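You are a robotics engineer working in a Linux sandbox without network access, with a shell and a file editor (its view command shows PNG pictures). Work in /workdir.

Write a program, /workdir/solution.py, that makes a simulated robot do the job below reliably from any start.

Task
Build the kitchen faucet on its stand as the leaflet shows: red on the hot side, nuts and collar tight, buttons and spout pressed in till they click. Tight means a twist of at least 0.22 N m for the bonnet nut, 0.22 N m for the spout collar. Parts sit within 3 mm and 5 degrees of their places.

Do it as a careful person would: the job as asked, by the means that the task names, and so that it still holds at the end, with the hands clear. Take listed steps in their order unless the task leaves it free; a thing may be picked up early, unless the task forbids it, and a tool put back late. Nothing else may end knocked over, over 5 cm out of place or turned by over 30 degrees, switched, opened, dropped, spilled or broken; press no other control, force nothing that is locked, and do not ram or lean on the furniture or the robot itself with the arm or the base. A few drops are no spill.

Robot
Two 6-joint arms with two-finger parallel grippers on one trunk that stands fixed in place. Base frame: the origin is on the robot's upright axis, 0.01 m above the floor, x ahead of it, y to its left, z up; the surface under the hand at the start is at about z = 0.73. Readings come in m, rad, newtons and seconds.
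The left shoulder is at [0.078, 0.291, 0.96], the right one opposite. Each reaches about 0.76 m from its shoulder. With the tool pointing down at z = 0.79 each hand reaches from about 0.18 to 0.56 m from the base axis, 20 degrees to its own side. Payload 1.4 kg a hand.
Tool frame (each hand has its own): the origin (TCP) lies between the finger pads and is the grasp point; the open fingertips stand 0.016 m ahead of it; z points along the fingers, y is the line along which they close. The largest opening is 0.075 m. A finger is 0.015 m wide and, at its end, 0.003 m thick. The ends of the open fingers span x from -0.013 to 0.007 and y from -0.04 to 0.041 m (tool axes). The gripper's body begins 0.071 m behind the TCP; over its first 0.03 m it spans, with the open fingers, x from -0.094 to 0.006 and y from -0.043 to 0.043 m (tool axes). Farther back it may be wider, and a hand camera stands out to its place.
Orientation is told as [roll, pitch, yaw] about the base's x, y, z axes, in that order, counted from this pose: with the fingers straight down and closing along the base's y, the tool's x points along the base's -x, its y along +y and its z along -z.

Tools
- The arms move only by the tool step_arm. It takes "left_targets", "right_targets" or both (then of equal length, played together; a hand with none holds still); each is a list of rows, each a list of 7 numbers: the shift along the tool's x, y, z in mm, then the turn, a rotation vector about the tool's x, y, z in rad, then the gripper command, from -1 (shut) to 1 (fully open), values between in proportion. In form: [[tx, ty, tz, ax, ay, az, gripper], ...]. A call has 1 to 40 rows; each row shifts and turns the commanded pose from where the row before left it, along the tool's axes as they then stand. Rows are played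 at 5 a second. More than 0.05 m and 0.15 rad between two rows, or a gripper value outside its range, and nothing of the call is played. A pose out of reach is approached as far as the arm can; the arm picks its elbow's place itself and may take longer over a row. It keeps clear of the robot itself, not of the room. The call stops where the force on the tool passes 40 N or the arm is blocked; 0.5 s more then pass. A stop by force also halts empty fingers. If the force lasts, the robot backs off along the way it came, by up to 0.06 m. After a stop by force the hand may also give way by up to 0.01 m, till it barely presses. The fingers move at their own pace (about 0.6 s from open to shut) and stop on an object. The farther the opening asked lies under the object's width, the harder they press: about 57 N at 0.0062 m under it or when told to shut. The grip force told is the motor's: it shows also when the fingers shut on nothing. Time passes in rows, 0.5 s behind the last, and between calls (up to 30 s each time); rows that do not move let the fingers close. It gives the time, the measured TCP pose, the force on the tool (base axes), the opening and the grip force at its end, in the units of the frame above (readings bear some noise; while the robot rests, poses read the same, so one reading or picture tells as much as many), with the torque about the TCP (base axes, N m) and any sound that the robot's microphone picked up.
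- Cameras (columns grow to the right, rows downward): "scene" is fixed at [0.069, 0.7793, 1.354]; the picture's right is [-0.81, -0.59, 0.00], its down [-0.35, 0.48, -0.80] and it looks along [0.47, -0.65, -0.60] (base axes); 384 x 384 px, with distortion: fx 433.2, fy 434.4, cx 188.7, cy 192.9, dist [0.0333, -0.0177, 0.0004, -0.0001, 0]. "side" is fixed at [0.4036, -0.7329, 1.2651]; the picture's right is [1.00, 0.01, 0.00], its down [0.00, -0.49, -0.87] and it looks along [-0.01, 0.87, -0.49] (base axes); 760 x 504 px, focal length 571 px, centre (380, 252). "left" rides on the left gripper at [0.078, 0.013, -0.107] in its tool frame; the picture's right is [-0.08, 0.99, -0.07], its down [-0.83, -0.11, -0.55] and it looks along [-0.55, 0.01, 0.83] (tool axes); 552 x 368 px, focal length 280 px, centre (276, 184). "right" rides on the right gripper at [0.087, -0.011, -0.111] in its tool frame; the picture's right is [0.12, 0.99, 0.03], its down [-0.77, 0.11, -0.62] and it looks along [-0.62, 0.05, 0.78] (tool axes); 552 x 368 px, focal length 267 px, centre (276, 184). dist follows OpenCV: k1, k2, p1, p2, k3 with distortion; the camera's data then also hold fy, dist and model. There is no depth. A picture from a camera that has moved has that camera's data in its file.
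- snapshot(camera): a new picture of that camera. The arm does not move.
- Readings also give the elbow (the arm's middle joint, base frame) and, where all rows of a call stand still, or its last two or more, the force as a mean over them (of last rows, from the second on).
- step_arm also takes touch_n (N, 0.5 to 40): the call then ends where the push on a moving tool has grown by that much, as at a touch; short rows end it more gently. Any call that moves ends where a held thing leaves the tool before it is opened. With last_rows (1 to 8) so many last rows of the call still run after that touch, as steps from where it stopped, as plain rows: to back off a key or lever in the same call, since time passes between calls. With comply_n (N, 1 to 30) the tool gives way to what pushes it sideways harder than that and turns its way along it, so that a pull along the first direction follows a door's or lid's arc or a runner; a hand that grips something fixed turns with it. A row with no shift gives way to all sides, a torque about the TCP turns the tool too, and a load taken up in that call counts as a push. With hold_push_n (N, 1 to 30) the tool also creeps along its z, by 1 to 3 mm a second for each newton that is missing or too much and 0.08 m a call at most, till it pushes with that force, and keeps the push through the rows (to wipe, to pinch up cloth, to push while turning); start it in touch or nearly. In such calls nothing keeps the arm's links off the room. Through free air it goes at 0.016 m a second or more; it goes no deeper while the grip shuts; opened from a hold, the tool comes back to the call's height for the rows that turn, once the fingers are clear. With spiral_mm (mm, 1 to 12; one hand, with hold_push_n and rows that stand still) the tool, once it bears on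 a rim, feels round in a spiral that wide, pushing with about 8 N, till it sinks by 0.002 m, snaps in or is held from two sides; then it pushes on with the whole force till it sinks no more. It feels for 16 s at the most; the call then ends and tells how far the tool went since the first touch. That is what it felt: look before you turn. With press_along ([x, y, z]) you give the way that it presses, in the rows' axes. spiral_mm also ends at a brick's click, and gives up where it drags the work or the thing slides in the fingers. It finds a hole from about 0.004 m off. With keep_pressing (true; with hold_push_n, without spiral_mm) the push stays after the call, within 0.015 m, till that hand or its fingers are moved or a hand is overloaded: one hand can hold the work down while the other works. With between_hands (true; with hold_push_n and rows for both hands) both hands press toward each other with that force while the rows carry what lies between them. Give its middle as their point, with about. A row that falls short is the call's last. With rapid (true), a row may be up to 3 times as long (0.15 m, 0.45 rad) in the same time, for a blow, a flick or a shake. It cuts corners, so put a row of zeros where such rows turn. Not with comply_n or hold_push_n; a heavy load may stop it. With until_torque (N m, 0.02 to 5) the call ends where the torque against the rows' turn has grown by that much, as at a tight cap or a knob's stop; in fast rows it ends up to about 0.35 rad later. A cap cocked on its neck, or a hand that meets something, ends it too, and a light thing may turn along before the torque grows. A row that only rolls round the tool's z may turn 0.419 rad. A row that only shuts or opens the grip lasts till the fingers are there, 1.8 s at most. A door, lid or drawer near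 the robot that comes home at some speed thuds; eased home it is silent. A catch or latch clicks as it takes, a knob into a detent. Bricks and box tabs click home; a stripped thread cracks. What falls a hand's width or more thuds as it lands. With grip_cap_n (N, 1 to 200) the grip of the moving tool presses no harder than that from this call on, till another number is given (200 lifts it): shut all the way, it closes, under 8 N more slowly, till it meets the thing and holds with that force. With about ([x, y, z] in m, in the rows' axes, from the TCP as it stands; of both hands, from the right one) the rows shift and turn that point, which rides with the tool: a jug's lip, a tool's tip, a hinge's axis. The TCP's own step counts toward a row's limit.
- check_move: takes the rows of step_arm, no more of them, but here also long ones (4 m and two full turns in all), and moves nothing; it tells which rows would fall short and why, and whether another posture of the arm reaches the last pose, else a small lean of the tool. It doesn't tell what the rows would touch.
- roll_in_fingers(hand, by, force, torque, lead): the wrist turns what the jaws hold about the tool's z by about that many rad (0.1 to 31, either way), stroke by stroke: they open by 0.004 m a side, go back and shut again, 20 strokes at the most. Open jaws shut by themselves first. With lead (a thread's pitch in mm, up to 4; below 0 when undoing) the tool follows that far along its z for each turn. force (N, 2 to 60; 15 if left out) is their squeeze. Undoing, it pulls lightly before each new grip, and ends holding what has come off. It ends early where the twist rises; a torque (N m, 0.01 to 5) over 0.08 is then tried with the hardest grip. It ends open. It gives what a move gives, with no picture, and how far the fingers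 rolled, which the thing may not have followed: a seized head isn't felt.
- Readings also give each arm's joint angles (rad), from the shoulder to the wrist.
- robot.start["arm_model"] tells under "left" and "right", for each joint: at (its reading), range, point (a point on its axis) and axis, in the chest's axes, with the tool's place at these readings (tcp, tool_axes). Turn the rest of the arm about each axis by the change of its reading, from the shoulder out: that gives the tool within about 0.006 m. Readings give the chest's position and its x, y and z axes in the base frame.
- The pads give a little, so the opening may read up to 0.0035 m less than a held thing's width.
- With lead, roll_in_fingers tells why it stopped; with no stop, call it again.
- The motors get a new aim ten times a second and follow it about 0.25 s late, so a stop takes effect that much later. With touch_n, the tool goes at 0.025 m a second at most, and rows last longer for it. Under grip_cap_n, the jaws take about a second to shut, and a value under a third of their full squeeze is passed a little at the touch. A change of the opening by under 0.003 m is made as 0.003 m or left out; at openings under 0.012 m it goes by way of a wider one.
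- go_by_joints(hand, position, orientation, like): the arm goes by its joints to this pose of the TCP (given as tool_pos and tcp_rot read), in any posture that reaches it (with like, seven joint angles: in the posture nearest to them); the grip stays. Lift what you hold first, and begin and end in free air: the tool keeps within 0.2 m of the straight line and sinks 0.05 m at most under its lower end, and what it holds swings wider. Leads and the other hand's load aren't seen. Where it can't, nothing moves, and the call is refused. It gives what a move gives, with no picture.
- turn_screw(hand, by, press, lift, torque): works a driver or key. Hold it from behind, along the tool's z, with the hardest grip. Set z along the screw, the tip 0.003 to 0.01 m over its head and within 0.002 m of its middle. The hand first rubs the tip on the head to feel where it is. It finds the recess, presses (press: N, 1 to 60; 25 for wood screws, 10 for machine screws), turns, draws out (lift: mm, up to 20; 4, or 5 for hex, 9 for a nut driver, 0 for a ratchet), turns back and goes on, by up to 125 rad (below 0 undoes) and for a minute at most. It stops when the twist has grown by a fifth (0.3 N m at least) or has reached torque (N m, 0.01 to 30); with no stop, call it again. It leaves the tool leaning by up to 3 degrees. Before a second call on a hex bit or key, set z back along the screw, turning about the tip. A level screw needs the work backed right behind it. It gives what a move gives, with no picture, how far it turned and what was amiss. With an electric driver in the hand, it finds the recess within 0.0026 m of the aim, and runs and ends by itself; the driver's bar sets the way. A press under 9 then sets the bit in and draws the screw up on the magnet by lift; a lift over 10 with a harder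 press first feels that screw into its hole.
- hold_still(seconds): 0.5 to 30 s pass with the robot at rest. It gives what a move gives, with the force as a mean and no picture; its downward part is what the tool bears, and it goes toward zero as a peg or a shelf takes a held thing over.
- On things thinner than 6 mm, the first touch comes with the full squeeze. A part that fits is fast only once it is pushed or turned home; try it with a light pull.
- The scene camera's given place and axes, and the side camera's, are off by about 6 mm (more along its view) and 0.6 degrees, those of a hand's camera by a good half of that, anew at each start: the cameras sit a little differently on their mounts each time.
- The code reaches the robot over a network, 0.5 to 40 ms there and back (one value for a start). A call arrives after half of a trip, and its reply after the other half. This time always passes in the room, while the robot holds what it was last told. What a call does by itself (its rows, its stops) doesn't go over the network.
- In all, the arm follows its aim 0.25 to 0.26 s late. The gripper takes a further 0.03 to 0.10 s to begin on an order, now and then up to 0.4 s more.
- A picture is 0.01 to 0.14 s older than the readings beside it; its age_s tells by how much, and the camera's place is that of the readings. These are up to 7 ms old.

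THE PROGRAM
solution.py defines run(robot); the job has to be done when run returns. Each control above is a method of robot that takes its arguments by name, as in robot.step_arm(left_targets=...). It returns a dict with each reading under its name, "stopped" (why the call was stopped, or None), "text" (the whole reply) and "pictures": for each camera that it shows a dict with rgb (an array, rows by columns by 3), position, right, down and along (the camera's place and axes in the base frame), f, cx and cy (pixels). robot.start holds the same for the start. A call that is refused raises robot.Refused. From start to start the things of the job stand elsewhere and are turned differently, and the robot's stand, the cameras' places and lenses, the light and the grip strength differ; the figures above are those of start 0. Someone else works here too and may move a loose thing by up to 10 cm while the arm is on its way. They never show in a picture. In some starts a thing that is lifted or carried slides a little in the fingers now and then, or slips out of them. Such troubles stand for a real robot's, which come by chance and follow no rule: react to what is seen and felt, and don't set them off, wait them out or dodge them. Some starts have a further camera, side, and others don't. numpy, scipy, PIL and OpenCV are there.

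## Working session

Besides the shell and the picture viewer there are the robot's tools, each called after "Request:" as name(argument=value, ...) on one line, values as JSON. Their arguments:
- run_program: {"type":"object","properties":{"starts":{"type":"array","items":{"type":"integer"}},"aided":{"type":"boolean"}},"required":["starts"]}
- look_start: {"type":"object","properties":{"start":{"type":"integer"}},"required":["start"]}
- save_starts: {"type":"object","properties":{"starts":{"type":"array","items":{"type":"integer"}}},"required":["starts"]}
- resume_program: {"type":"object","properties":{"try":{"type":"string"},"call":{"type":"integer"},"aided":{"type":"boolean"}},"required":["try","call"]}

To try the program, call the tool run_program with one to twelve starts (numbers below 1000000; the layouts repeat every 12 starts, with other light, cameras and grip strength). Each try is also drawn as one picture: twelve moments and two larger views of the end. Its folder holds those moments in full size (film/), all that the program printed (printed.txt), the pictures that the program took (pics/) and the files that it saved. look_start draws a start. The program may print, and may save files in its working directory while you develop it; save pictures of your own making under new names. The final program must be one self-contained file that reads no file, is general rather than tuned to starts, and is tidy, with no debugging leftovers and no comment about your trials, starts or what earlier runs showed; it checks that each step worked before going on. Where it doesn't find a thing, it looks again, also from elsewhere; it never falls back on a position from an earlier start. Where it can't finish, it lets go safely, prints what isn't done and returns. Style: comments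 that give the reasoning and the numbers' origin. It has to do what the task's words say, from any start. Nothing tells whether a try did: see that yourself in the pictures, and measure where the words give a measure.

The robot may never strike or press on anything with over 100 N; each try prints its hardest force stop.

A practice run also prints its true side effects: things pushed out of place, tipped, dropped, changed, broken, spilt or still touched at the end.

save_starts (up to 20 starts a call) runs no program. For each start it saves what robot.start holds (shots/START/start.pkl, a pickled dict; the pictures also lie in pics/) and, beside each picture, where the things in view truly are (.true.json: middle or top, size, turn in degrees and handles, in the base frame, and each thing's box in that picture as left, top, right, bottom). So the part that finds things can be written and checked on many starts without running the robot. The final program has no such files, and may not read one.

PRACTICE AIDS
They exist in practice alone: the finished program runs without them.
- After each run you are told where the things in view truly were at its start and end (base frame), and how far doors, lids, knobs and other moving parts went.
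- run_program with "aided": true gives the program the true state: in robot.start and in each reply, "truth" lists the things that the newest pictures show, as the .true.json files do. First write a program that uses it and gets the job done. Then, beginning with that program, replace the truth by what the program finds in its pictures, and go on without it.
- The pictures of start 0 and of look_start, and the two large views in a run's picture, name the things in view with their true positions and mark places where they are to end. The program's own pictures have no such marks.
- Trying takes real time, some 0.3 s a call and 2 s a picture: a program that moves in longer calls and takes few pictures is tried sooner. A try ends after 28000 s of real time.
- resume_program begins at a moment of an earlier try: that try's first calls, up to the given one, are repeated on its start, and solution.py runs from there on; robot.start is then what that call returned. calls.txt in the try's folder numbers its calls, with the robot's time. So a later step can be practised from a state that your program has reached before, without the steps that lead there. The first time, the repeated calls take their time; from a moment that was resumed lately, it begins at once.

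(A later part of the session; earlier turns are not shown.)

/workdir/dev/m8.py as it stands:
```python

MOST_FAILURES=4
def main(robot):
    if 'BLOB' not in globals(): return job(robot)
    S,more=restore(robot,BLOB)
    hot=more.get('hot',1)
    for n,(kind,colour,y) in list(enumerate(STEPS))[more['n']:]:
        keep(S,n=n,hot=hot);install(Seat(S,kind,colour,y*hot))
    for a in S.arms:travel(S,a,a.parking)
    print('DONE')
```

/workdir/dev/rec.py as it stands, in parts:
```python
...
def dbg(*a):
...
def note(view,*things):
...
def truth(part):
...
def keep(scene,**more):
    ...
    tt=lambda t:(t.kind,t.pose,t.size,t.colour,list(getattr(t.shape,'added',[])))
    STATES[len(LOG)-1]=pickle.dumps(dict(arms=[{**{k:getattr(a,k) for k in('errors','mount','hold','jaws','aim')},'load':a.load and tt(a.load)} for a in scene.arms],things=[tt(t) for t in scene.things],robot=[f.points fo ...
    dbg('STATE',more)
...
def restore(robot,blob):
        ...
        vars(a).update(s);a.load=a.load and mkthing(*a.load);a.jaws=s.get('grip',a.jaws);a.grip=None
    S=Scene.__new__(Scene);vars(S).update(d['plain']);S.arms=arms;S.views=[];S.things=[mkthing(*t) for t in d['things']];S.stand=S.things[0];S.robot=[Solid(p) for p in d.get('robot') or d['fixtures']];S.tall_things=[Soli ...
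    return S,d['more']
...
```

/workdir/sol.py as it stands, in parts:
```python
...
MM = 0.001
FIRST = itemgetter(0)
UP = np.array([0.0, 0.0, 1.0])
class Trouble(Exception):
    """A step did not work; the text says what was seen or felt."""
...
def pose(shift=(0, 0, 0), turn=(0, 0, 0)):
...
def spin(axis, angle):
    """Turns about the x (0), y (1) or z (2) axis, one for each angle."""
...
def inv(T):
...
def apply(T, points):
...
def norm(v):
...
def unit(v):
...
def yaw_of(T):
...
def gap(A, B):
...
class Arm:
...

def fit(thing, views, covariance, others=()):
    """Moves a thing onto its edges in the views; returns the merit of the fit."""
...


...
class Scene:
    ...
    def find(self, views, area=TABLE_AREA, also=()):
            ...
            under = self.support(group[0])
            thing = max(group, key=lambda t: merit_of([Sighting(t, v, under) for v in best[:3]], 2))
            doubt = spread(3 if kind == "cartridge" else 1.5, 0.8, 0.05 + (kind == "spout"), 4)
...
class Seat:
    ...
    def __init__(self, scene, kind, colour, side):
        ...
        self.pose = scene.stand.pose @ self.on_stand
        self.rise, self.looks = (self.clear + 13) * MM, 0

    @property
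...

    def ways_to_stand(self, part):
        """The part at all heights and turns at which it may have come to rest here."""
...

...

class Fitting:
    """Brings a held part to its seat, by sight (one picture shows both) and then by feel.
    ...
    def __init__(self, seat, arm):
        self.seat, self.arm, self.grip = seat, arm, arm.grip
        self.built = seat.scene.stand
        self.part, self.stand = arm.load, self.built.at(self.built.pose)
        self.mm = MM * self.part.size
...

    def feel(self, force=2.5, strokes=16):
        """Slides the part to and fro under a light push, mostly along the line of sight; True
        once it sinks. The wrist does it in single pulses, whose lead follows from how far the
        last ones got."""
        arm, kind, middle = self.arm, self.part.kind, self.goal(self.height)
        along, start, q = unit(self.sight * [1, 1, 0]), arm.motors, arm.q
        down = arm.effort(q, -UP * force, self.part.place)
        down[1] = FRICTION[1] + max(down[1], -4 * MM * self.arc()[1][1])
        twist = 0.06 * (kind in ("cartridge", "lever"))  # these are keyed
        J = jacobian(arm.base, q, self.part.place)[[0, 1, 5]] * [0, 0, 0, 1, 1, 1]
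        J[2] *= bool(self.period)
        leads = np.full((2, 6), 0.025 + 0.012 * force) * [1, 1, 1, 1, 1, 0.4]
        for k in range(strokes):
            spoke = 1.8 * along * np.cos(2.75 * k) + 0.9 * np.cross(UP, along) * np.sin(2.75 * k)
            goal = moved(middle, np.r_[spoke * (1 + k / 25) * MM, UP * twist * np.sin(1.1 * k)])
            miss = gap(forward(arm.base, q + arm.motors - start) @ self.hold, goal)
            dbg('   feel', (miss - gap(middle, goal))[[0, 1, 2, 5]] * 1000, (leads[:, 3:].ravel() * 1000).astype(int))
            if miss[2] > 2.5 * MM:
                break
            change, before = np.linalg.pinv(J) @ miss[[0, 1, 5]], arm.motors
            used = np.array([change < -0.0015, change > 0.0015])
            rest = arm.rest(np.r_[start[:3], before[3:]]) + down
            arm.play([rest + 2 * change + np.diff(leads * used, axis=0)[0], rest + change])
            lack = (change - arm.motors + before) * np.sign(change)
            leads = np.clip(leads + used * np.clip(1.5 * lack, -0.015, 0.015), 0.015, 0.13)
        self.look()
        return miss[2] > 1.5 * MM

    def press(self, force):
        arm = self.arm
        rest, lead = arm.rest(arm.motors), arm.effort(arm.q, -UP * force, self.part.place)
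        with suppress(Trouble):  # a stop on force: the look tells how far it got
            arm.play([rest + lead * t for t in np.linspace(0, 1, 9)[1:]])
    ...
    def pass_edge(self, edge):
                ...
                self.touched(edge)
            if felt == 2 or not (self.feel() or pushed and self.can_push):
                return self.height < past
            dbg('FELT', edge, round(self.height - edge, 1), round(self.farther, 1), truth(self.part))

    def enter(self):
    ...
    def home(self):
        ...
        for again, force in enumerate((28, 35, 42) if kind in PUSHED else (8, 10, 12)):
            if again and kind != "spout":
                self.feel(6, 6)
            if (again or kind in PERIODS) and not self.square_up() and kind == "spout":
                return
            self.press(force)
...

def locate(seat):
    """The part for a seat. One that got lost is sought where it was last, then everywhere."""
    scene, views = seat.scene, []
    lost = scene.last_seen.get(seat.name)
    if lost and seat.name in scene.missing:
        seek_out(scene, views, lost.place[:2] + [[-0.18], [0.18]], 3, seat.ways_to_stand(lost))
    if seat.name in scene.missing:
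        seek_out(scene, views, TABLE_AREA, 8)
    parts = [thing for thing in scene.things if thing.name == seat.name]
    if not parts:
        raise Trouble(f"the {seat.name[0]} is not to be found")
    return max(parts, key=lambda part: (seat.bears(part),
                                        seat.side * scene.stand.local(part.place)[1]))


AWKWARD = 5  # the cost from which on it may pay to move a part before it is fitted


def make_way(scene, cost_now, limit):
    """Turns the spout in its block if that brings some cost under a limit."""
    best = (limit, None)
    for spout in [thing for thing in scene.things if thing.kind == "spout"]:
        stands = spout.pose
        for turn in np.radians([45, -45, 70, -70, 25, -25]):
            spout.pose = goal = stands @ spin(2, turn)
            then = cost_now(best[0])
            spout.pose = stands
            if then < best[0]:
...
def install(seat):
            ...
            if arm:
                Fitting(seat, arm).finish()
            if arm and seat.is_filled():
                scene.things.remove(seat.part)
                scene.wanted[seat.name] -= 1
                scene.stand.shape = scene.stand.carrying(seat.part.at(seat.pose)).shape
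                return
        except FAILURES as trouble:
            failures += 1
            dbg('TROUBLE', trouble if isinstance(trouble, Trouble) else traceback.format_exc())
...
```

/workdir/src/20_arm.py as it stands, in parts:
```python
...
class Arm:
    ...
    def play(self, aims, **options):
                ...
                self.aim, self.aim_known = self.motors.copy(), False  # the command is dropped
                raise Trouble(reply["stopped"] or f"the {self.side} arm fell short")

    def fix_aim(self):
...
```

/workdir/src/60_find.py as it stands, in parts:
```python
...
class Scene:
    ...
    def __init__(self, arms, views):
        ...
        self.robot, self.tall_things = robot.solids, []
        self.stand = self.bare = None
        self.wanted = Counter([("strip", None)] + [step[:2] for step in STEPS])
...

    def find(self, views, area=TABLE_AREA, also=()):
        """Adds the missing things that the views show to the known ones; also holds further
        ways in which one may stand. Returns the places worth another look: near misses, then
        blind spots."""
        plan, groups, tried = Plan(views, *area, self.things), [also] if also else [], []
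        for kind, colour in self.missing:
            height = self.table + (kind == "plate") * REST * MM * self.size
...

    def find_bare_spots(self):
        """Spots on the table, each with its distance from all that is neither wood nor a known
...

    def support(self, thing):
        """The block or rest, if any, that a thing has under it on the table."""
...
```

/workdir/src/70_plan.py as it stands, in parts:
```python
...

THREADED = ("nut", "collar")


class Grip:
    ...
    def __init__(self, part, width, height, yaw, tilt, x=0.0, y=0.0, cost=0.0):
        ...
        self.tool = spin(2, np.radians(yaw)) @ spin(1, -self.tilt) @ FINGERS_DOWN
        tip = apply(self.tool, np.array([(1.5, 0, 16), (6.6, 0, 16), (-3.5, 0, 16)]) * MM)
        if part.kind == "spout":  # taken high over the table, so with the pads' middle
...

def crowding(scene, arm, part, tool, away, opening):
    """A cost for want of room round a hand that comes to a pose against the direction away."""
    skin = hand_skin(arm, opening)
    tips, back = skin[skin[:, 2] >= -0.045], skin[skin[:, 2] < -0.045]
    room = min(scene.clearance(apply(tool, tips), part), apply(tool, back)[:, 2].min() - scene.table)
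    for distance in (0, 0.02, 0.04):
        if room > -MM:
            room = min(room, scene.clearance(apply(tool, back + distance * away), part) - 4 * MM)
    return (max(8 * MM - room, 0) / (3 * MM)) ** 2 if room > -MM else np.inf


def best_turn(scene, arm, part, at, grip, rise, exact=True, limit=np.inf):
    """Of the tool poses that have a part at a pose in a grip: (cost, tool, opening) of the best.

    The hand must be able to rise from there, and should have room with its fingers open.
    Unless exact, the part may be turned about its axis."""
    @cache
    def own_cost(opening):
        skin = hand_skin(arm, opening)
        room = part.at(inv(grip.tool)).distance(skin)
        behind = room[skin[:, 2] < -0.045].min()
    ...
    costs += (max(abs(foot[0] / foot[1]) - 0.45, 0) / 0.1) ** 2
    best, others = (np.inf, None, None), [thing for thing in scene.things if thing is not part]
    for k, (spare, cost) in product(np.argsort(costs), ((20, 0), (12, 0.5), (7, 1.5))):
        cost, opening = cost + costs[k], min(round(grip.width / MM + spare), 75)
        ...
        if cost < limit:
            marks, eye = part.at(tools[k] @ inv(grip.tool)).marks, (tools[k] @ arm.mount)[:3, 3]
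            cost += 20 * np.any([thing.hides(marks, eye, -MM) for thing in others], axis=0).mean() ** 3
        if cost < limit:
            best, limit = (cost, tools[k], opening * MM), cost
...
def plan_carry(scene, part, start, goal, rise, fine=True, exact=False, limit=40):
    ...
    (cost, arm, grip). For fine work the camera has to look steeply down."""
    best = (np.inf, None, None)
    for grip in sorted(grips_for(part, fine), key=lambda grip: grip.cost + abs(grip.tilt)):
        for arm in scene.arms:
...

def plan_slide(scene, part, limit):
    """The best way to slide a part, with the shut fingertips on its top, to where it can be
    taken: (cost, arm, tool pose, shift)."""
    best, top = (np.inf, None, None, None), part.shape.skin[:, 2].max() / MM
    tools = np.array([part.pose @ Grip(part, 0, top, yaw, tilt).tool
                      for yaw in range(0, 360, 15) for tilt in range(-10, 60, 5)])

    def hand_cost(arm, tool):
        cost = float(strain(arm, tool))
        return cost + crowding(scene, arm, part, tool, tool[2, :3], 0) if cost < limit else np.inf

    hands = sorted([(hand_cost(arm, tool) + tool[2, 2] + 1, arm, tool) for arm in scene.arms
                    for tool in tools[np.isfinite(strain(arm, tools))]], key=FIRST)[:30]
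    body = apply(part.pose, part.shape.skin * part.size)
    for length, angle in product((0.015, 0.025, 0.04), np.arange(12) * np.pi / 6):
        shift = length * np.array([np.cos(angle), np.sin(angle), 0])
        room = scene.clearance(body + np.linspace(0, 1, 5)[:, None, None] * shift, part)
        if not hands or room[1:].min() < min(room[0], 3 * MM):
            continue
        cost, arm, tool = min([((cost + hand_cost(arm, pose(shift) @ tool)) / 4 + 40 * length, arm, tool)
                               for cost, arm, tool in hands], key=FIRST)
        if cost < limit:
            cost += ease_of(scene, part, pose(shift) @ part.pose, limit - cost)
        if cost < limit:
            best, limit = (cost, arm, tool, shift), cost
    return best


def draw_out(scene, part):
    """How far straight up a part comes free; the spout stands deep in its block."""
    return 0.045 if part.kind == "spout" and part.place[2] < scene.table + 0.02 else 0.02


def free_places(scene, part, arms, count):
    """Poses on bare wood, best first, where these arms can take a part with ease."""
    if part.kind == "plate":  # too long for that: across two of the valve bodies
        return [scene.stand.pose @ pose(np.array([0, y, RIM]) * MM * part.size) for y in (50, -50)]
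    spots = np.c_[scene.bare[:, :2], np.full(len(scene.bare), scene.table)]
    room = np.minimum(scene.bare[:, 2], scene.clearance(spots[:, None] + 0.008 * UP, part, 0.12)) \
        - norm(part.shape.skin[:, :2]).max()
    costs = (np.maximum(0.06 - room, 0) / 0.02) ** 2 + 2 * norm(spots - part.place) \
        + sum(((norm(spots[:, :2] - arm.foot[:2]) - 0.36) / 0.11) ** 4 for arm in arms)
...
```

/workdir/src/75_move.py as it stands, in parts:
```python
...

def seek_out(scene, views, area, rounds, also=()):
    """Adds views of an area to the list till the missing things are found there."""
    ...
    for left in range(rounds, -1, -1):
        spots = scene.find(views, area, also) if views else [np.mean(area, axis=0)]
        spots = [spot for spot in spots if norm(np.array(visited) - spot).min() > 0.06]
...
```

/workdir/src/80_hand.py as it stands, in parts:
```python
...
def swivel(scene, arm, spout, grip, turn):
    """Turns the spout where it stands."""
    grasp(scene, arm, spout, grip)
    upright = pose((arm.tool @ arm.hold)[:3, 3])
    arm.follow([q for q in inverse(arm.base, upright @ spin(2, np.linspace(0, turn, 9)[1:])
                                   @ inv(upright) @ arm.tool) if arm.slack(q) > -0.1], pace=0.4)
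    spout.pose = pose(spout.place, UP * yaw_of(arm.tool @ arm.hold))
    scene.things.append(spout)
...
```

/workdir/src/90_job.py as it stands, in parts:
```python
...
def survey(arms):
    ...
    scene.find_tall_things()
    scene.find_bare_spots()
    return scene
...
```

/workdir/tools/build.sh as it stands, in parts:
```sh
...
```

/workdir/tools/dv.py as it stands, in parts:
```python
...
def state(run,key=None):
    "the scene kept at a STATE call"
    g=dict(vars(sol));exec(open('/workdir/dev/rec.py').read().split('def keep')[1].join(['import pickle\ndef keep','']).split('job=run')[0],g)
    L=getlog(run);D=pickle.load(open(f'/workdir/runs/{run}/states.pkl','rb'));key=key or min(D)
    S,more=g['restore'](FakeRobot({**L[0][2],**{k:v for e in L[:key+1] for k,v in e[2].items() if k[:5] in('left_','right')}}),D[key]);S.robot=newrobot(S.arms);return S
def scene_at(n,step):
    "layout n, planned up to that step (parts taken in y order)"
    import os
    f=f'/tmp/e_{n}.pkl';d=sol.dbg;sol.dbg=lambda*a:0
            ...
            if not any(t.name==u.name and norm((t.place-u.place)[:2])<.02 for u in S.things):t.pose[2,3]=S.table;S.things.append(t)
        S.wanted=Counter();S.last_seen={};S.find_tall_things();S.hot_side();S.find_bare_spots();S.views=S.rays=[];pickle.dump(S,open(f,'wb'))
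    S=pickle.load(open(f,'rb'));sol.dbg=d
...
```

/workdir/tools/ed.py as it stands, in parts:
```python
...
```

```bash
cd /workdir
PYTHONPATH=tools python3 - <<'E'
from ed import *
sub('src/20_arm.py','''                raise Trouble(reply["stopped"] or f"the {self.side} arm fell short")
''','''                if reply["stopped"] or norm(aims[-1] - self.motors) > 0.1:
                    raise Trouble(reply["stopped"] or f"the {self.side} arm fell short")
''')
between('src/60_find.py','    def find_bare_spots','    def support','''    def find_table_spots(self):
        """What lies between the things, or close by them, is sure to be table."""
        between = Solid([thing.place + s * UP for thing in self.things for s in (-1, 1)])
        spots = np.array(list(product(*map(np.arange, *TABLE_AREA, (0.016, 0.016)), [self.table])))
        self.table_spots = spots[between.distance(spots) < 0.02]

''')
sub('src/60_find.py','self.stand = self.bare = None','self.stand = self.table_spots = None',
'''    def find(self, views, area=TABLE_AREA, also=()):
        """Adds the missing things that the views show to the known ones; also holds further
        ways in which one may stand. Returns the places worth another look: near misses, then
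        blind spots."""
        plan, groups, tried = Plan(views, *area, self.things), [also] if also else [], []
''','''    def find(self, views, area=TABLE_AREA):
        """Adds the missing things that the views show to the known ones. Returns the places
        worth another look: near misses, then blind spots."""
        plan, groups, tried = Plan(views, *area, self.things), [], []
''')
sub('src/75_move.py','def seek_out(scene, views, area, rounds, also=()):','def seek_out(scene, views, area, rounds):','scene.find(views, area, also)','scene.find(views, area)')
sub('src/90_job.py','scene.find_bare_spots()','scene.find_table_spots()')
between('src/70_plan.py','def crowding','def best_turn','''def crowding(scene, arm, part, tool, away, opening):
    """A cost for want of room round a hand that comes to a pose against the direction away."""
    skin = hand_skin(arm, opening)
    tips, back = skin[skin[:, 2] >= -0.045], skin[skin[:, 2] < -0.045]
    room = min(scene.clearance(apply(tool, tips), part), apply(tool, back)[:, 2].min() - scene.table)
    for distance in (0, 0.02, 0.04):
        if room > -MM:
            room = min(room, scene.clearance(apply(tool, back + distance * away), part) - 4 * MM)
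    return (max(8 * MM - room, 0) / (3 * MM)) ** 2 if room > -MM else np.inf


def blindness(scene, arm, part, at, tool):
    """A cost for what the other things hide of a part at a pose from the hand's camera."""
    marks, eye = part.at(at).marks, (tool @ arm.mount)[:3, 3]
    hidden = np.any([thing.hides(marks, eye, -MM) for thing in scene.things if thing is not part],
                    axis=0).mean()
    return 20 * hidden ** 3 if hidden < 0.8 else np.inf


''')
sub('src/70_plan.py','''    best, others = (np.inf, None, None), [thing for thing in scene.things if thing is not part]
''','''    best = (np.inf, None, None)
''','''            marks, eye = part.at(tools[k] @ inv(grip.tool)).marks, (tools[k] @ arm.mount)[:3, 3]
            cost += 20 * np.any([thing.hides(marks, eye, -MM) for thing in others], axis=0).mean() ** 3
''','''            cost += blindness(scene, arm, part, tools[k] @ inv(grip.tool), tools[k])
''','''    spots = np.c_[scene.bare[:, :2], np.full(len(scene.bare), scene.table)]
    room = np.minimum(scene.bare[:, 2], scene.clearance(spots[:, None] + 0.008 * UP, part, 0.12)) \\
        - norm(part.shape.skin[:, :2]).max()
''','''    spots = scene.table_spots
    room = scene.clearance(spots[:, None] + 0.008 * UP, part, 0.12) \\
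        - norm(part.shape.skin[:, :2]).max()
''')
between('src/70_plan.py','def plan_slide','def draw_out','''def plan_slide(scene, part, limit):
    """The best way to slide a part, with the shut fingertips on its top, to where it can be
    taken: (cost, arm, tool pose, shift). For this the hand may lean any way."""
    top = part.point(0, 0, part.shape.skin[:, 2].max() / MM)
    leans = np.array([pose(top, (a, b, 0)) for a, b in product(np.arange(-6, 7) * 0.21, repeat=2)
                      if np.hypot(a, b) < 1.3])
    tools = (leans[:, None] @ spin(2, np.arange(18) * np.pi / 9) @ FINGERS_DOWN
             @ pose(-FINGERTIP[0])).reshape(-1, 4, 4)
    tools[:, 2, 3] += np.abs(tools[:, 2, :2]) @ [5 * MM, 3 * MM]  # the tips' lowest corner

    def hand_cost(arm, tool, shift):
        tool = pose(shift) @ tool
        cost = float(strain(arm, tool))
        if cost < limit:
            cost += crowding(scene, arm, part, tool, tool[2, :3], 0)
        if cost < limit:
            cost += blindness(scene, arm, part, pose(shift) @ part.pose, tool)
        return cost if cost < limit else np.inf

    hands = sorted([(hand_cost(arm, tool, 0 * UP) + 2 * (tool[2, 2] + 1), arm, tool)
                    for arm in scene.arms for tool in tools[strain(arm, tools) < limit]],
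                   key=FIRST)[:30]
    best, body = (np.inf, None, None, None), apply(part.pose, part.shape.skin * part.size)
    for length, angle in product((0.02, 0.035, 0.055, 0.08), np.arange(16) * np.pi / 8):
        shift = length * np.array([np.cos(angle), np.sin(angle), 0]) @ scene.stand.pose[:3, :3].T
        room = scene.clearance(body + np.linspace(0, 1, 9)[:, None, None] * shift, part)
        if not hands or room[1:].min() < min(room[0] - MM, 3 * MM) or 40 * length > limit:
            continue
        cost, arm, tool = min([((cost + max(hand_cost(arm, tool, shift * t) for t in (0.5, 1))) / 4
                                + 40 * length, arm, tool) for cost, arm, tool in hands], key=FIRST)
        if cost < limit:
            cost += ease_of(scene, part, pose(shift) @ part.pose, limit - cost)
        if cost < limit:
            best, limit = (cost, arm, tool, shift), cost
    return best


''')
sub('src/70_plan.py','np.array([(1.5, 0, 16), (6.6, 0, 16), (-3.5, 0, 16)]) * MM)','FINGERTIP)','''THREADED = ("nut", "collar")
''','''THREADED = ("nut", "collar")
FINGERTIP = np.array([(1.5, 0, 16), (6.6, 0, 16), (-3.5, 0, 16)]) * MM  # its middle and its ends
''')
E
grep -n "limit" src/70_plan.py | sed -n 12,40p
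```

```text
153:def ease_of(scene, part, at, limit=40):
155:    return plan_carry(scene, part, at, None, 0, False, limit=limit)[0]
158:def plan_slide(scene, part, limit):
171:        if cost < limit:
173:        if cost < limit:
175:        return cost if cost < limit else np.inf
178:                    for arm in scene.arms for tool in tools[strain(arm, tools) < limit]],
184:        if not hands or room[1:].min() < min(room[0] - MM, 3 * MM) or 40 * length > limit:
188:        if cost < limit:
189:            cost += ease_of(scene, part, pose(shift) @ part.pose, limit - cost)
190:        if cost < limit:
191:            best, limit = (cost, arm, tool, shift), cost
```

```bash
cd /workdir && PYTHONPATH=tools python3 - <<'E'
from ed import *
sub('src/70_plan.py','''        if cost < limit:
            cost += crowding(scene, arm, part, tool, tool[2, :3], 0)
        if cost < limit:
            cost += blindness(scene, arm, part, pose(shift) @ part.pose, tool)
        return cost if cost < limit else np.inf
''','''        if cost < 30:
            cost += crowding(scene, arm, part, tool, tool[2, :3], 0)
        if cost < 30:
            cost += blindness(scene, arm, part, pose(shift) @ part.pose, tool)
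        return cost if cost < 30 else np.inf
''','tools[strain(arm, tools) < limit]','tools[strain(arm, tools) < 10]')
between('src/85_fitting.py','    def ways_to_stand','class Fitting','''    def inspect(self, lenience):
        """Finds the part on the seat, at any height and turn, in views from the side, where its
        height shows best. Returns those views."""
        scene, part = self.scene, self.part
        views = look_at(scene, part.at(self.pose).middle + 5 * MM * UP,
                        2 if part.kind in ("plate", "spout") or lenience == 1 else 1, slope=55)
        stand = copy(scene.stand)
        for view in views:  # each is put right by the stand
            stand.pose = scene.stand.pose
            fit(stand, [view], spread(3, 2.5, 0.6, 0.4), [part])
            view.pose = scene.stand.pose @ inv(stand.pose) @ view.pose
        ways = [part.at(lifted(self.pose, height * MM) @ spin(2, yaw))
                for height in np.arange(0, self.edges[0] + 3, 3) for yaw in yaws_of(part.kind)]
        likely = [part.at(self.pose @ spin(2, yaw_of(inv(self.pose) @ part.pose))),
                  likeliest(ways, views, [scene.stand])]
        merit, seen = max([(fit_loose(way, views, spread(0.5, 3.5, 1.5, 4), [scene.stand]), way)
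                           for way in likely], key=FIRST)
        [note(view, seen, scene.stand) for view in views]
        dbg(f'SIDE {merit:.2f}', gap(self.pose, seen.pose) * 1000, truth(part))
        if merit < lenience * LEAST_MERIT[part.kind]:
            scene.lose(part)
            raise Trouble(f"the {part} is not seen on its seat")
        part.pose, self.looks = seen.pose, self.looks + 1
        return views

    def is_filled(self):
        """Whether the part is home, by its click or its height, and turned the right way; if so,
        it counts as a piece of the stand from now on. One that looks a little off each time it
        has been fitted is only seen so."""
        scene, part, home = self.scene, self.part, self.part.at(self.pose)
        if not (part.kind == "button" and self.clicked):
            views = self.inspect(0.8)
            low = gap(self.pose, part.pose)[2] < (1.8 + 0.5 * self.looks) * MM
            turn = yaw_of(inv(self.pose) @ part.pose)
            askew = part.kind in ("lever", "spout") and abs(turn) > np.radians(2.5 + 0.5 * self.looks)
            if askew or not (self.clicked if part.kind in CLICKING else low):
                return False
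            # It has a millimetre of play, which would mislead later looks at the stand.
            home.pose = self.pose @ spin(2, turn)
            fit(home, views, spread(0.7, 0.1, 0.1, 1), [scene.stand])
            dbg('HOME', gap(self.pose, home.pose) * 1000)
        scene.things.remove(part)
        scene.wanted[part.name] -= 1
        scene.stand.shape = scene.stand.carrying(home).shape
        return True


''')
sub('src/85_fitting.py','''        self.rise, self.looks = (self.clear + 13) * MM, 0
''','''        self.rise, self.looks, self.begun = (self.clear + 13) * MM, 0, False
''','''        self.seat, self.arm, self.grip = seat, arm, arm.grip
''','''        self.seat, self.arm, self.grip = seat, arm, arm.grip
        self.strokes, seat.begun = 0, True
''')
between('src/85_fitting.py','    def feel(','    def press(','''    def feel(self, force=2.5, strokes=16):
        """Slides the part to and fro under a light push, mostly along the line of sight and
        ever wider, till it seems to sink. The wrist does it in single pulses, whose lead follows
        from how far the last ones got."""
        arm, kind, middle = self.arm, self.part.kind, self.goal(self.height)
        along, start, q = unit(self.sight * [1, 1, 0]), arm.motors, arm.q
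        down = arm.effort(q, -UP * force, self.part.place)
        down[1] = FRICTION[1] + max(down[1], -4 * MM * self.arc()[1][1])
        twist = 0.06 * (kind in ("cartridge", "lever"))  # these are keyed
        J = jacobian(arm.base, q, self.part.place) * [0, 0, 0, 1, 1, 1]
        lifts = J[2]  # what the shoulder has to make up for, or the part would jam
        J = (J - np.outer(self.arc()[0], lifts))[[0, 1, 5]]
        J[2] *= bool(self.period)
        leads = np.full((2, 6), 0.025 + 0.012 * force) * [1, 1, 1, 1, 1, 0.4]
        for k in range(self.strokes, self.strokes + strokes):
            spoke = 1.8 * along * np.cos(2.75 * k) + 0.9 * np.cross(UP, along) * np.sin(2.75 * k)
            goal = moved(middle, np.r_[spoke * min(1 + k / 25, 2.5) * MM, UP * twist * np.sin(1.1 * k)])
            miss = gap(forward(arm.base, q + arm.motors - start) @ self.hold, goal)
            dbg('   feel', (miss - gap(middle, goal))[[0, 1, 2, 5]] * 1000, (leads[:, 3:].ravel() * 1000).astype(int))
            if miss[2] > 2.5 * MM:
                break
            change, before = np.linalg.pinv(J) @ miss[[0, 1, 5]], arm.motors
            used = np.array([change < -0.0015, change > 0.0015])
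            rest = arm.rest(np.r_[start[:3], before[3:]]) + down
            eased = rest - 2 * FRICTION * np.eye(6)[1] * (lifts @ change < -0.15 * norm(miss[:2]))
            arm.play([eased, eased + 2 * change + np.diff(leads * used, axis=0)[0], rest + change])
            lack = (change - arm.motors + before) * np.sign(change)
            leads = np.clip(leads + used * np.clip(1.5 * lack, -0.015, 0.015), 0.015, 0.13)
            self.strokes += 1
        self.look()

''')
sub('src/85_fitting.py','''            if felt == 2 or not (self.feel() or pushed and self.can_push):
                return self.height < past
            dbg('FELT', edge, round(self.height - edge, 1), round(self.farther, 1), truth(self.part))
''','''            if felt < 2:
                self.feel()
                dbg('FELT', edge, round(self.height - edge, 1), round(self.farther, 1), truth(self.part))
        return False
''','''            if again and kind != "spout":
                self.feel(6, 6)
''','''            if again and kind != "spout":
                self.strokes = 0
                self.feel(6, 6)
''')
sub('src/50_fit.py','''def fit(thing, views''','''def likeliest(ways, views, others):
    """Of many poses of a thing, the one whose edges lie nearest to those in the views."""
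    return max(ways, key=lambda way: merit_of([Sighting(way, view, others) for view in views], 2))


def fit(thing, views''')
sub('src/60_find.py','thing = max(group, key=lambda t: merit_of([Sighting(t, v, under) for v in best[:3]], 2))','thing = likeliest(group, best[:3], under)')
between('src/90_job.py','def locate','AWKWARD =','''def locate(seat):
    """The part for a seat. One that got lost is sought on the seat, where it was last, and
    then everywhere."""
    def seek_on_seat():
        with suppress(Trouble):
            seat.inspect(1)
            scene.things.append(seat.part)

    scene, views = seat.scene, []
    lost = scene.last_seen.get(seat.name)
    if seat.begun and seat.name in scene.missing:
        seat.begun = False
        seek_on_seat()
    if lost and seat.name in scene.missing:
        seek_out(scene, views, lost.place[:2] + [[-0.18], [0.18]], 3)
    if seat.name in scene.missing:
        seek_out(scene, views, TABLE_AREA, 8)
    if seat.part and seat.name in scene.missing:
        seek_on_seat()
    parts = [thing for thing in scene.things if thing.name == seat.name]
    if not parts:
        raise Trouble(f"the {seat.name[0]} is not to be found")
    return max(parts, key=lambda part: (seat.bears(part),
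                                        seat.side * scene.stand.local(part.place)[1]))


''')
sub('src/90_job.py','''            if arm:
                Fitting(seat, arm).finish()
            if arm and seat.is_filled():
                scene.things.remove(seat.part)
                scene.wanted[seat.name] -= 1
                scene.stand.shape = scene.stand.carrying(seat.part.at(seat.pose)).shape
                return
''','''            if arm:
                Fitting(seat, arm).finish()
                if seat.is_filled():
                    return
''')
sub('dev/rec.py',"bare=scene.bare[scene.bare[:,2]>.02].astype('f2')","bare=scene.table_spots[:,:2].astype('f2')","S.bare=d.get('bare',np.zeros((0,3))).astype(float)","S.table_spots=np.c_[d['bare'][:,:2].astype(float),np.full(len(d['bare']),S.table)]")
sub('tools/dv.py','S.find_bare_spots()','S.find_table_spots()',"S.robot=newrobot(S.arms);return S","S.robot=newrobot(S.arms)\n    if key==min(D):S.find_table_spots()\n    else:S.table_spots=state(run).table_spots\n    return S")
E
cat > tools/resume.sh <<'E'
# tools/resume.sh RUN CALL main.py : builds solution.py with that state embedded
cd /workdir; tools/build.sh; cat > /tmp/mkblob.py <<F
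from dv import *
import base64
d=pickle.loads(pickle.load(open('runs/$1/states.pkl','rb'))[$2]);d['bare']=state('$1').table_spots[:,:2].astype('f2')
print('BLOB=base64.b64decode(%r)'%base64.b64encode(pickle.dumps(d)));print('LAST=${4:-99}')
F
./py /tmp/mkblob.py > /tmp/blob.py; tools/build.sh $3 /tmp/blob.py
E
sed -i "s/list(enumerate(STEPS))\[more\['n'\]:\]/list(enumerate(STEPS))[more['n']:LAST+1]/" dev/m8.py
tools/build.sh dev/m8.py; python3 tools/lint.py sol.py | tail -5; rm /tmp/e_*.pkl; timeout 570 tools/lay.sh /tmp/pl.py 8 10 0 5 6
```

```text
undefined traceback in install
undefined keep in run
unused {'run'}
unread set()
unset set()
10 plate inf None; [l25 4.9+9.1] plate 9.1 l-10; nut 20.5 l45; [l45 5.3+0.9] bell 8.1 l35; [l40 0.3+0.5] button inf None; <FREE 7.4 left 12 [34.5  5.7  0. ] 0.78> button 7.9 l30; [l30 2.4+2.6] spout 3.7 r65; spout 2.2 l20; 52
8 plate 8.6 l-5; bell inf None; <MAKE WAY 17.7 left 45 70.0> bell 44.3 l55; <FREE 3.2 left 61 [-13.   32.5   0. ] 0.86> bell 21.1 l45; [l55 1.5+0.3] button 10.3 l-5; <FREE 1.9 left 27 [-18.4   7.9   0. ] 2.01> spout 17.3 l35; spout 1.5 l0; 98
0 plate 12.5 l-15; bell 7.0 l35; [r25 0.0+0.3] lever 8.4 l5; [l15 0.0+0.9] button 12.4 l0; <FREE 1.2 left 12 [19.8  2.6  0. ] 0.94> spout 5.4 r60; spout 1.7 l10; 46
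5 plate 26.9 l40; [l20 3.0+8.4] plate 8.4 l-10; nut 7.6 l30; [l35 2.0+0.9] bell 10.9 l-10; <FREE 1.4 left 12 [34.6  5.1  0. ] 2.1> lever inf None; [l50 0.7+0.3] spout 4.8 r60; spout 1.6 l5; 58
6 plate 15.9 l-20; [l20 3.0+8.9] plate 8.9 l-10; collar 9.0 l35; [l40 3.0+0.5] bell 6.9 l35; [r35 0.1+0.7] lever 7.7 l35; [l40 0.2+0.3] button inf None; <FREE 3.5 left 36 [ 23.  -26.4   0. ] 0.88> button 5.3 l25; spout 4.8 r60; spout 1.7 l10; 65
```

```bash
cd /workdir && PYTHONPATH=tools python3 - <<'E'
from ed import *
sub('src/80_hand.py','''    grasp(scene, arm, spout, grip)
    upright =''','''    place = spout.place
    grasp(scene, arm, spout, grip)
    upright =''','spout.pose = pose(spout.place, UP','spout.pose = pose(place, UP')
E
tools/resume.sh 033_start44 235 dev/m8.py 3
```

```text
(no output)
```

Request:
resume_program(try="033_start44", call=235, aided=true)

```text
start 44: the program ran to its end; ended at 641 s after 107 calls; force stops 0; side effects: none; picture: runs/034_start44/film.png
truly, at the start (base frame, m): deck plate middle [0.418, 0.55, 0.762], turned -60.0 degrees; hot cartridge middle [0.098, 0.682, 0.774], turned -141.0 degrees; trim bell middle [0.497, 0.3, 0.76], turned 97.0 degrees; faucet lever middle [0.556, 0.408, 0.752], turned 160.0 degrees; cold cartridge middle [0.155, 0.626, 0.774], turned -124.0 degrees; trim bell middle [0.757, 0.3, 0.76], turned 14.0 degrees; faucet lever middle [0.305, 0.164, 0.752], turned 13.0 degrees; bonnet nut middle [0.311, 0.699, 0.753], turned -118.0 degrees; hot button middle [0.188, 0.464, 0.75], turned 114.0 degrees; bonnet nut middle [-0.012, 0.5, 0.753], turned -169.0 degrees; cold button middle [0.229, 0.833, 0.75], turned 116.0 degrees; spout collar middle [0.024, 0.731, 0.757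], turned -98.0 degrees; gooseneck spout middle [0.651, 0.297, 0.832], turned -136.0 degrees
truly, at the end (base frame, m): deck plate middle [0.312, 0.477, 0.791], turned 134.0 degrees; hot cartridge middle [0.244, 0.548, 0.82], turned 133.0 degrees; trim bell middle [0.497, 0.3, 0.76], turned 97.0 degrees; faucet lever middle [0.556, 0.408, 0.752], turned 160.0 degrees; cold cartridge middle [0.381, 0.409, 0.82], turned 134.0 degrees; trim bell middle [0.757, 0.3, 0.76], turned 14.0 degrees; faucet lever middle [0.305, 0.164, 0.752], turned 13.0 degrees; bonnet nut middle [0.311, 0.699, 0.753], turned -118.0 degrees; hot button middle [0.188, 0.464, 0.75], turned 114.0 degrees; bonnet nut middle [0.244, 0.548, 0.81], turned -144.0 degrees; cold button middle [0.229, 0.833, 0.75], turned 116.0 degrees; spout collar middle [0.024, 0.731, 0.757], turned -98.0 degrees; gooseneck spout middle [0.651, 0.297, 0.832], turned -136.0 degrees
DONE
```

```bash
cd /workdir; grep -v "travel\|TWIST\|fitted" runs/034_start44/dbg.txt | cut -c1-110 | head -50
```

```text
0 STATE {'n': 3, 'hot': 1}
0 PART nut 3.3 ('left', -10)
3 loose nut 0.74 [-0.2 2.1 -1.1 0.4 1.6 -2.2]
8 loose nut 0.67 [-0.2 0.4 -1.3 1. -2. -2.1]
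8 pick miss [-0.5 0.2 -0.5 -0.4 -1.3 0.1]
9 width 0.0365 0.03650188790292022
11 held 0.62 [0.4 -0. -0.5 -0.1 4. 0.1]
13 look 0.72 0.51 h 64.5 [-0.1 -1.7] [-3 -7 0]
16 look 0.62 0.55 h 34.0 [2.1 2.7] [6 0 0]
18 look 0.68 0.53 h 31.3 [-0.6 -2.1] [-11 15 0]
20 look 0.70 0.52 h 33.7 [-2.1 -0.5] [-33 7 0]
22 look 0.66 0.53 h 33.8 [-0. -1.5] [-36 11 0]
24 look 0.66 0.52 h 33.8 [-0.3 -1.6] [-33 9 0]
26 look 0.67 0.54 h 21.9 [0.7 2. ] [0 0 0]
26 DIP 29.0 -7.1 1.5 ('T', 243, 547, 77, 102.0, 1)
28 look 0.67 0.54 h 16.2 [1.9 1.9] [22 0 0]
28 DIP 14.5 1.7 1.5 ('T', 242, 547, 71, 102.0, 2)
28 feel [1.7 1.6 -0. -0.1] [55 55 22 55 55 22]
29 feel [0.9 0.9 0.3 -0.3] [69 57 22 55 55 22]
30 feel [1.4 1.2 0.2 -0.1] [69 57 22 54 55 22]
31 feel [0.9 0.9 0.3 -0.3] [82 64 22 54 55 24]
32 feel [1.7 0.9 0.2 0.2] [87 64 22 54 55 24]
33 feel [0.6 1.7 0.1 -1.1] [96 68 22 54 55 27]
34 feel [0.9 -0. 0.6 -1.2] [102 68 24 54 58 27]
35 feel [1.3 2.1 0.5 -2. ] [102 73 24 49 58 30]
36 feel [1. 0.5 0.4 -1.4] [117 73 24 49 57 30]
37 feel [1. 2.3 0.5 -1. ] [117 71 24 49 57 30]
38 feel [0.6 1.1 1. -2.1] [130 71 24 49 57 30]
39 feel [2.2 1.9 0.6 -1. ] [130 71 24 39 57 30]
40 feel [-1.8 -0.8 2.8 -7.4] [121 68 24 39 57 31]
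41 look 0.69 0.51 h 13.5 [-1.6 -0.7] [26 6 0]
41 FELT 14.5 -1.0 2.5 ('T', 246, 549, 69, 102.0, 2)
43 look 0.67 0.49 h 6.8 [-0. 0.2] [38 -1 0]
43 DIP 14.5 -7.7 2.5 ('T', 244, 548, 62, 102.0, 2)
46 look 0.66 0.50 h 4.5 [0.3 -0.1] [7 8 0]
46 PRESS 8 4.5 ('T', 244, 548, 61, 102.0, 0)
90 >> step_arm ['stopped in row 5 (left hand): the torque grew by the amount asked; the commanded pose is now 
104 SIDE 0.71 [-0. 0.4 0.5 17.9 -5.1 4.8] ('T', 244, 548, 57, -144.0, 0)
104 HOME [0.2 0.6 0. 0.9 -0.3 4.7]
107 real s 415
```

```bash
cd /workdir && PYTHONPATH=tools python3 - <<'E'
from ed import *
sub('src/85_fitting.py','''            eased = rest - 2 * FRICTION * np.eye(6)[1] * (lifts @ change < -0.15 * norm(miss[:2]))
''','''            eased = rest - ease * (lifts @ change < -0.1 * norm(miss[:2]))
''','''        twist = 0.06 * (kind''','''        ease = (down + 1.4 * FRICTION) * np.eye(6)[1]
        twist = 0.06 * (kind''')
E
tools/resume.sh 033_start44 235 dev/m8.py 3; cat >> solution.py <<'E'
def _fin(self):
    for k in range(4):
        self.strokes=0;self.enter();self.move(38)
    raise KeyboardInterrupt
Fitting.finish=_fin
E
```

```text
(no output)
```

Request:
resume_program(try="033_start44", call=235, aided=true)

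```text
start 44: the program ran to its end; ended at 531 s after 87 calls; force stops 0; side effects: fct nut1 is still touched; picture: runs/035_start44/film.png
truly, at the start (base frame, m): deck plate middle [0.418, 0.55, 0.762], turned -60.0 degrees; hot cartridge middle [0.098, 0.682, 0.774], turned -141.0 degrees; trim bell middle [0.497, 0.3, 0.76], turned 97.0 degrees; faucet lever middle [0.556, 0.408, 0.752], turned 160.0 degrees; cold cartridge middle [0.155, 0.626, 0.774], turned -124.0 degrees; trim bell middle [0.757, 0.3, 0.76], turned 14.0 degrees; faucet lever middle [0.305, 0.164, 0.752], turned 13.0 degrees; bonnet nut middle [0.311, 0.699, 0.753], turned -118.0 degrees; hot button middle [0.188, 0.464, 0.75], turned 114.0 degrees; bonnet nut middle [-0.012, 0.5, 0.753], turned -169.0 degrees; cold button middle [0.229, 0.833, 0.75], turned 116.0 degrees; spout collar middle [0.024, 0.731, 0.757], turned -98.0 degrees; gooseneck spout middle [0.651, 0.297, 0.832], turned -136.0 degrees
truly, at the end (base frame, m): deck plate middle [0.312, 0.477, 0.791], turned 134.0 degrees; hot cartridge middle [0.244, 0.549, 0.82], turned 134.0 degrees; trim bell middle [0.497, 0.3, 0.76], turned 97.0 degrees; faucet lever middle [0.556, 0.408, 0.752], turned 160.0 degrees; cold cartridge middle [0.381, 0.409, 0.82], turned 134.0 degrees; trim bell middle [0.757, 0.3, 0.76], turned 14.0 degrees; faucet lever middle [0.305, 0.164, 0.752], turned 13.0 degrees; bonnet nut middle [0.311, 0.699, 0.753], turned -118.0 degrees; hot button middle [0.188, 0.464, 0.75], turned 114.0 degrees; bonnet nut middle [0.243, 0.547, 0.841], turned 100.0 degrees; cold button middle [0.229, 0.833, 0.75], turned 116.0 degrees; spout collar middle [0.024, 0.731, 0.757],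 turned -98.0 degrees; gooseneck spout middle [0.651, 0.297, 0.832], turned -136.0 degrees; leaflet middle [0.657, 0.624, 0.885], turned -35.0 degrees
"solution.py", line 2588, in _fin
    raise KeyboardInterrupt
KeyboardInterrupt
```

```bash
cd /workdir; grep -v "travel\|TWIST\|fitted\| look " runs/035_start44/dbg.txt | cut -c1-70 | head -90
```

```text
0 STATE {'n': 3, 'hot': 1}
0 PART nut 3.3 ('left', -10)
3 loose nut 0.75 [-0.2 1.6 -1.1 0. 0.9 1.3]
9 loose nut 0.67 [-0.8 1.3 -0.9 -1. 0.8 0.9]
9 pick miss [-0.8 1.3 -1.3 2.4 0.7 0.9]
10 width 0.0365 0.03650188790292022
12 held 0.63 [0.2 -0.1 -0.2 1.4 1.9 0.2]
20 DIP 29.0 -8.5 1.5 ('T', 243, 547, 75, 101.0, 2)
22 DIP 14.5 1.8 1.5 ('T', 243, 547, 71, 101.0, 2)
22 feel [1.8 1.3 -0. -0.1] [55 55 22 55 55 22]
23 feel [0.5 0.7 0.4 -1. ] [67 54 22 55 55 22]
24 feel [1.5 0.9 0.2 -0.1] [67 54 22 54 51 22]
25 feel [-1.3 -0.4 4.9 0.8] [57 57 22 54 51 24]
26 FELT 14.5 -4.1 2.6 ('T', 245, 549, 66, 101.0, 2)
45 DIP 29.0 -8.2 2.6 ('T', 243, 547, 76, 101.0, 3)
47 DIP 14.5 1.1 2.6 ('T', 243, 547, 71, 101.0, 3)
47 feel [0.9 1.9 -0.1 1.1] [55 55 22 55 55 22]
48 feel [0.3 -1.9 0. 4.2] [56 55 22 55 45 22]
49 feel [0.1 -0.5 0.4 0.8] [56 50 22 63 45 22]
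50 feel [-1.6 -0.8 6.1 -0.4] [41 49 22 63 45 22]
51 FELT 14.5 -6.4 3.0 ('T', 244, 549, 63, 101.0, 3)
64 DIP 29.0 -8.8 3.0 ('T', 243, 547, 76, 100.0, 2)
66 DIP 14.5 0.6 3.0 ('T', 243, 547, 71, 100.0, 3)
66 feel [1.1 1. -0. 0.3] [55 55 22 55 55 22]
67 feel [-1.7 -1.6 3.2 -0.8] [44 51 22 55 55 22]
68 FELT 14.5 -3.3 3.2 ('T', 245, 549, 67, 100.0, 3)
81 DIP 29.0 -8.5 3.2 ('T', 244, 547, 77, 100.0, 0)
83 DIP 14.5 -0.2 3.2 ('T', 244, 547, 72, 100.0, 1)
83 feel [0.5 0.2 -0. 0. ] [55 55 22 55 55 22]
84 feel [-0.6 -1.9 4.2 -0.1] [44 55 22 55 55 22]
85 FELT 14.5 -5.2 3.1 ('T', 244, 549, 66, 100.0, 1)
87 Traceback (most recent call last): File "solution.py", line 2570, i
87 real s 108
```

```bash
cd /workdir && tools/build.sh dev/m8.py
```

```text
(no output)
```

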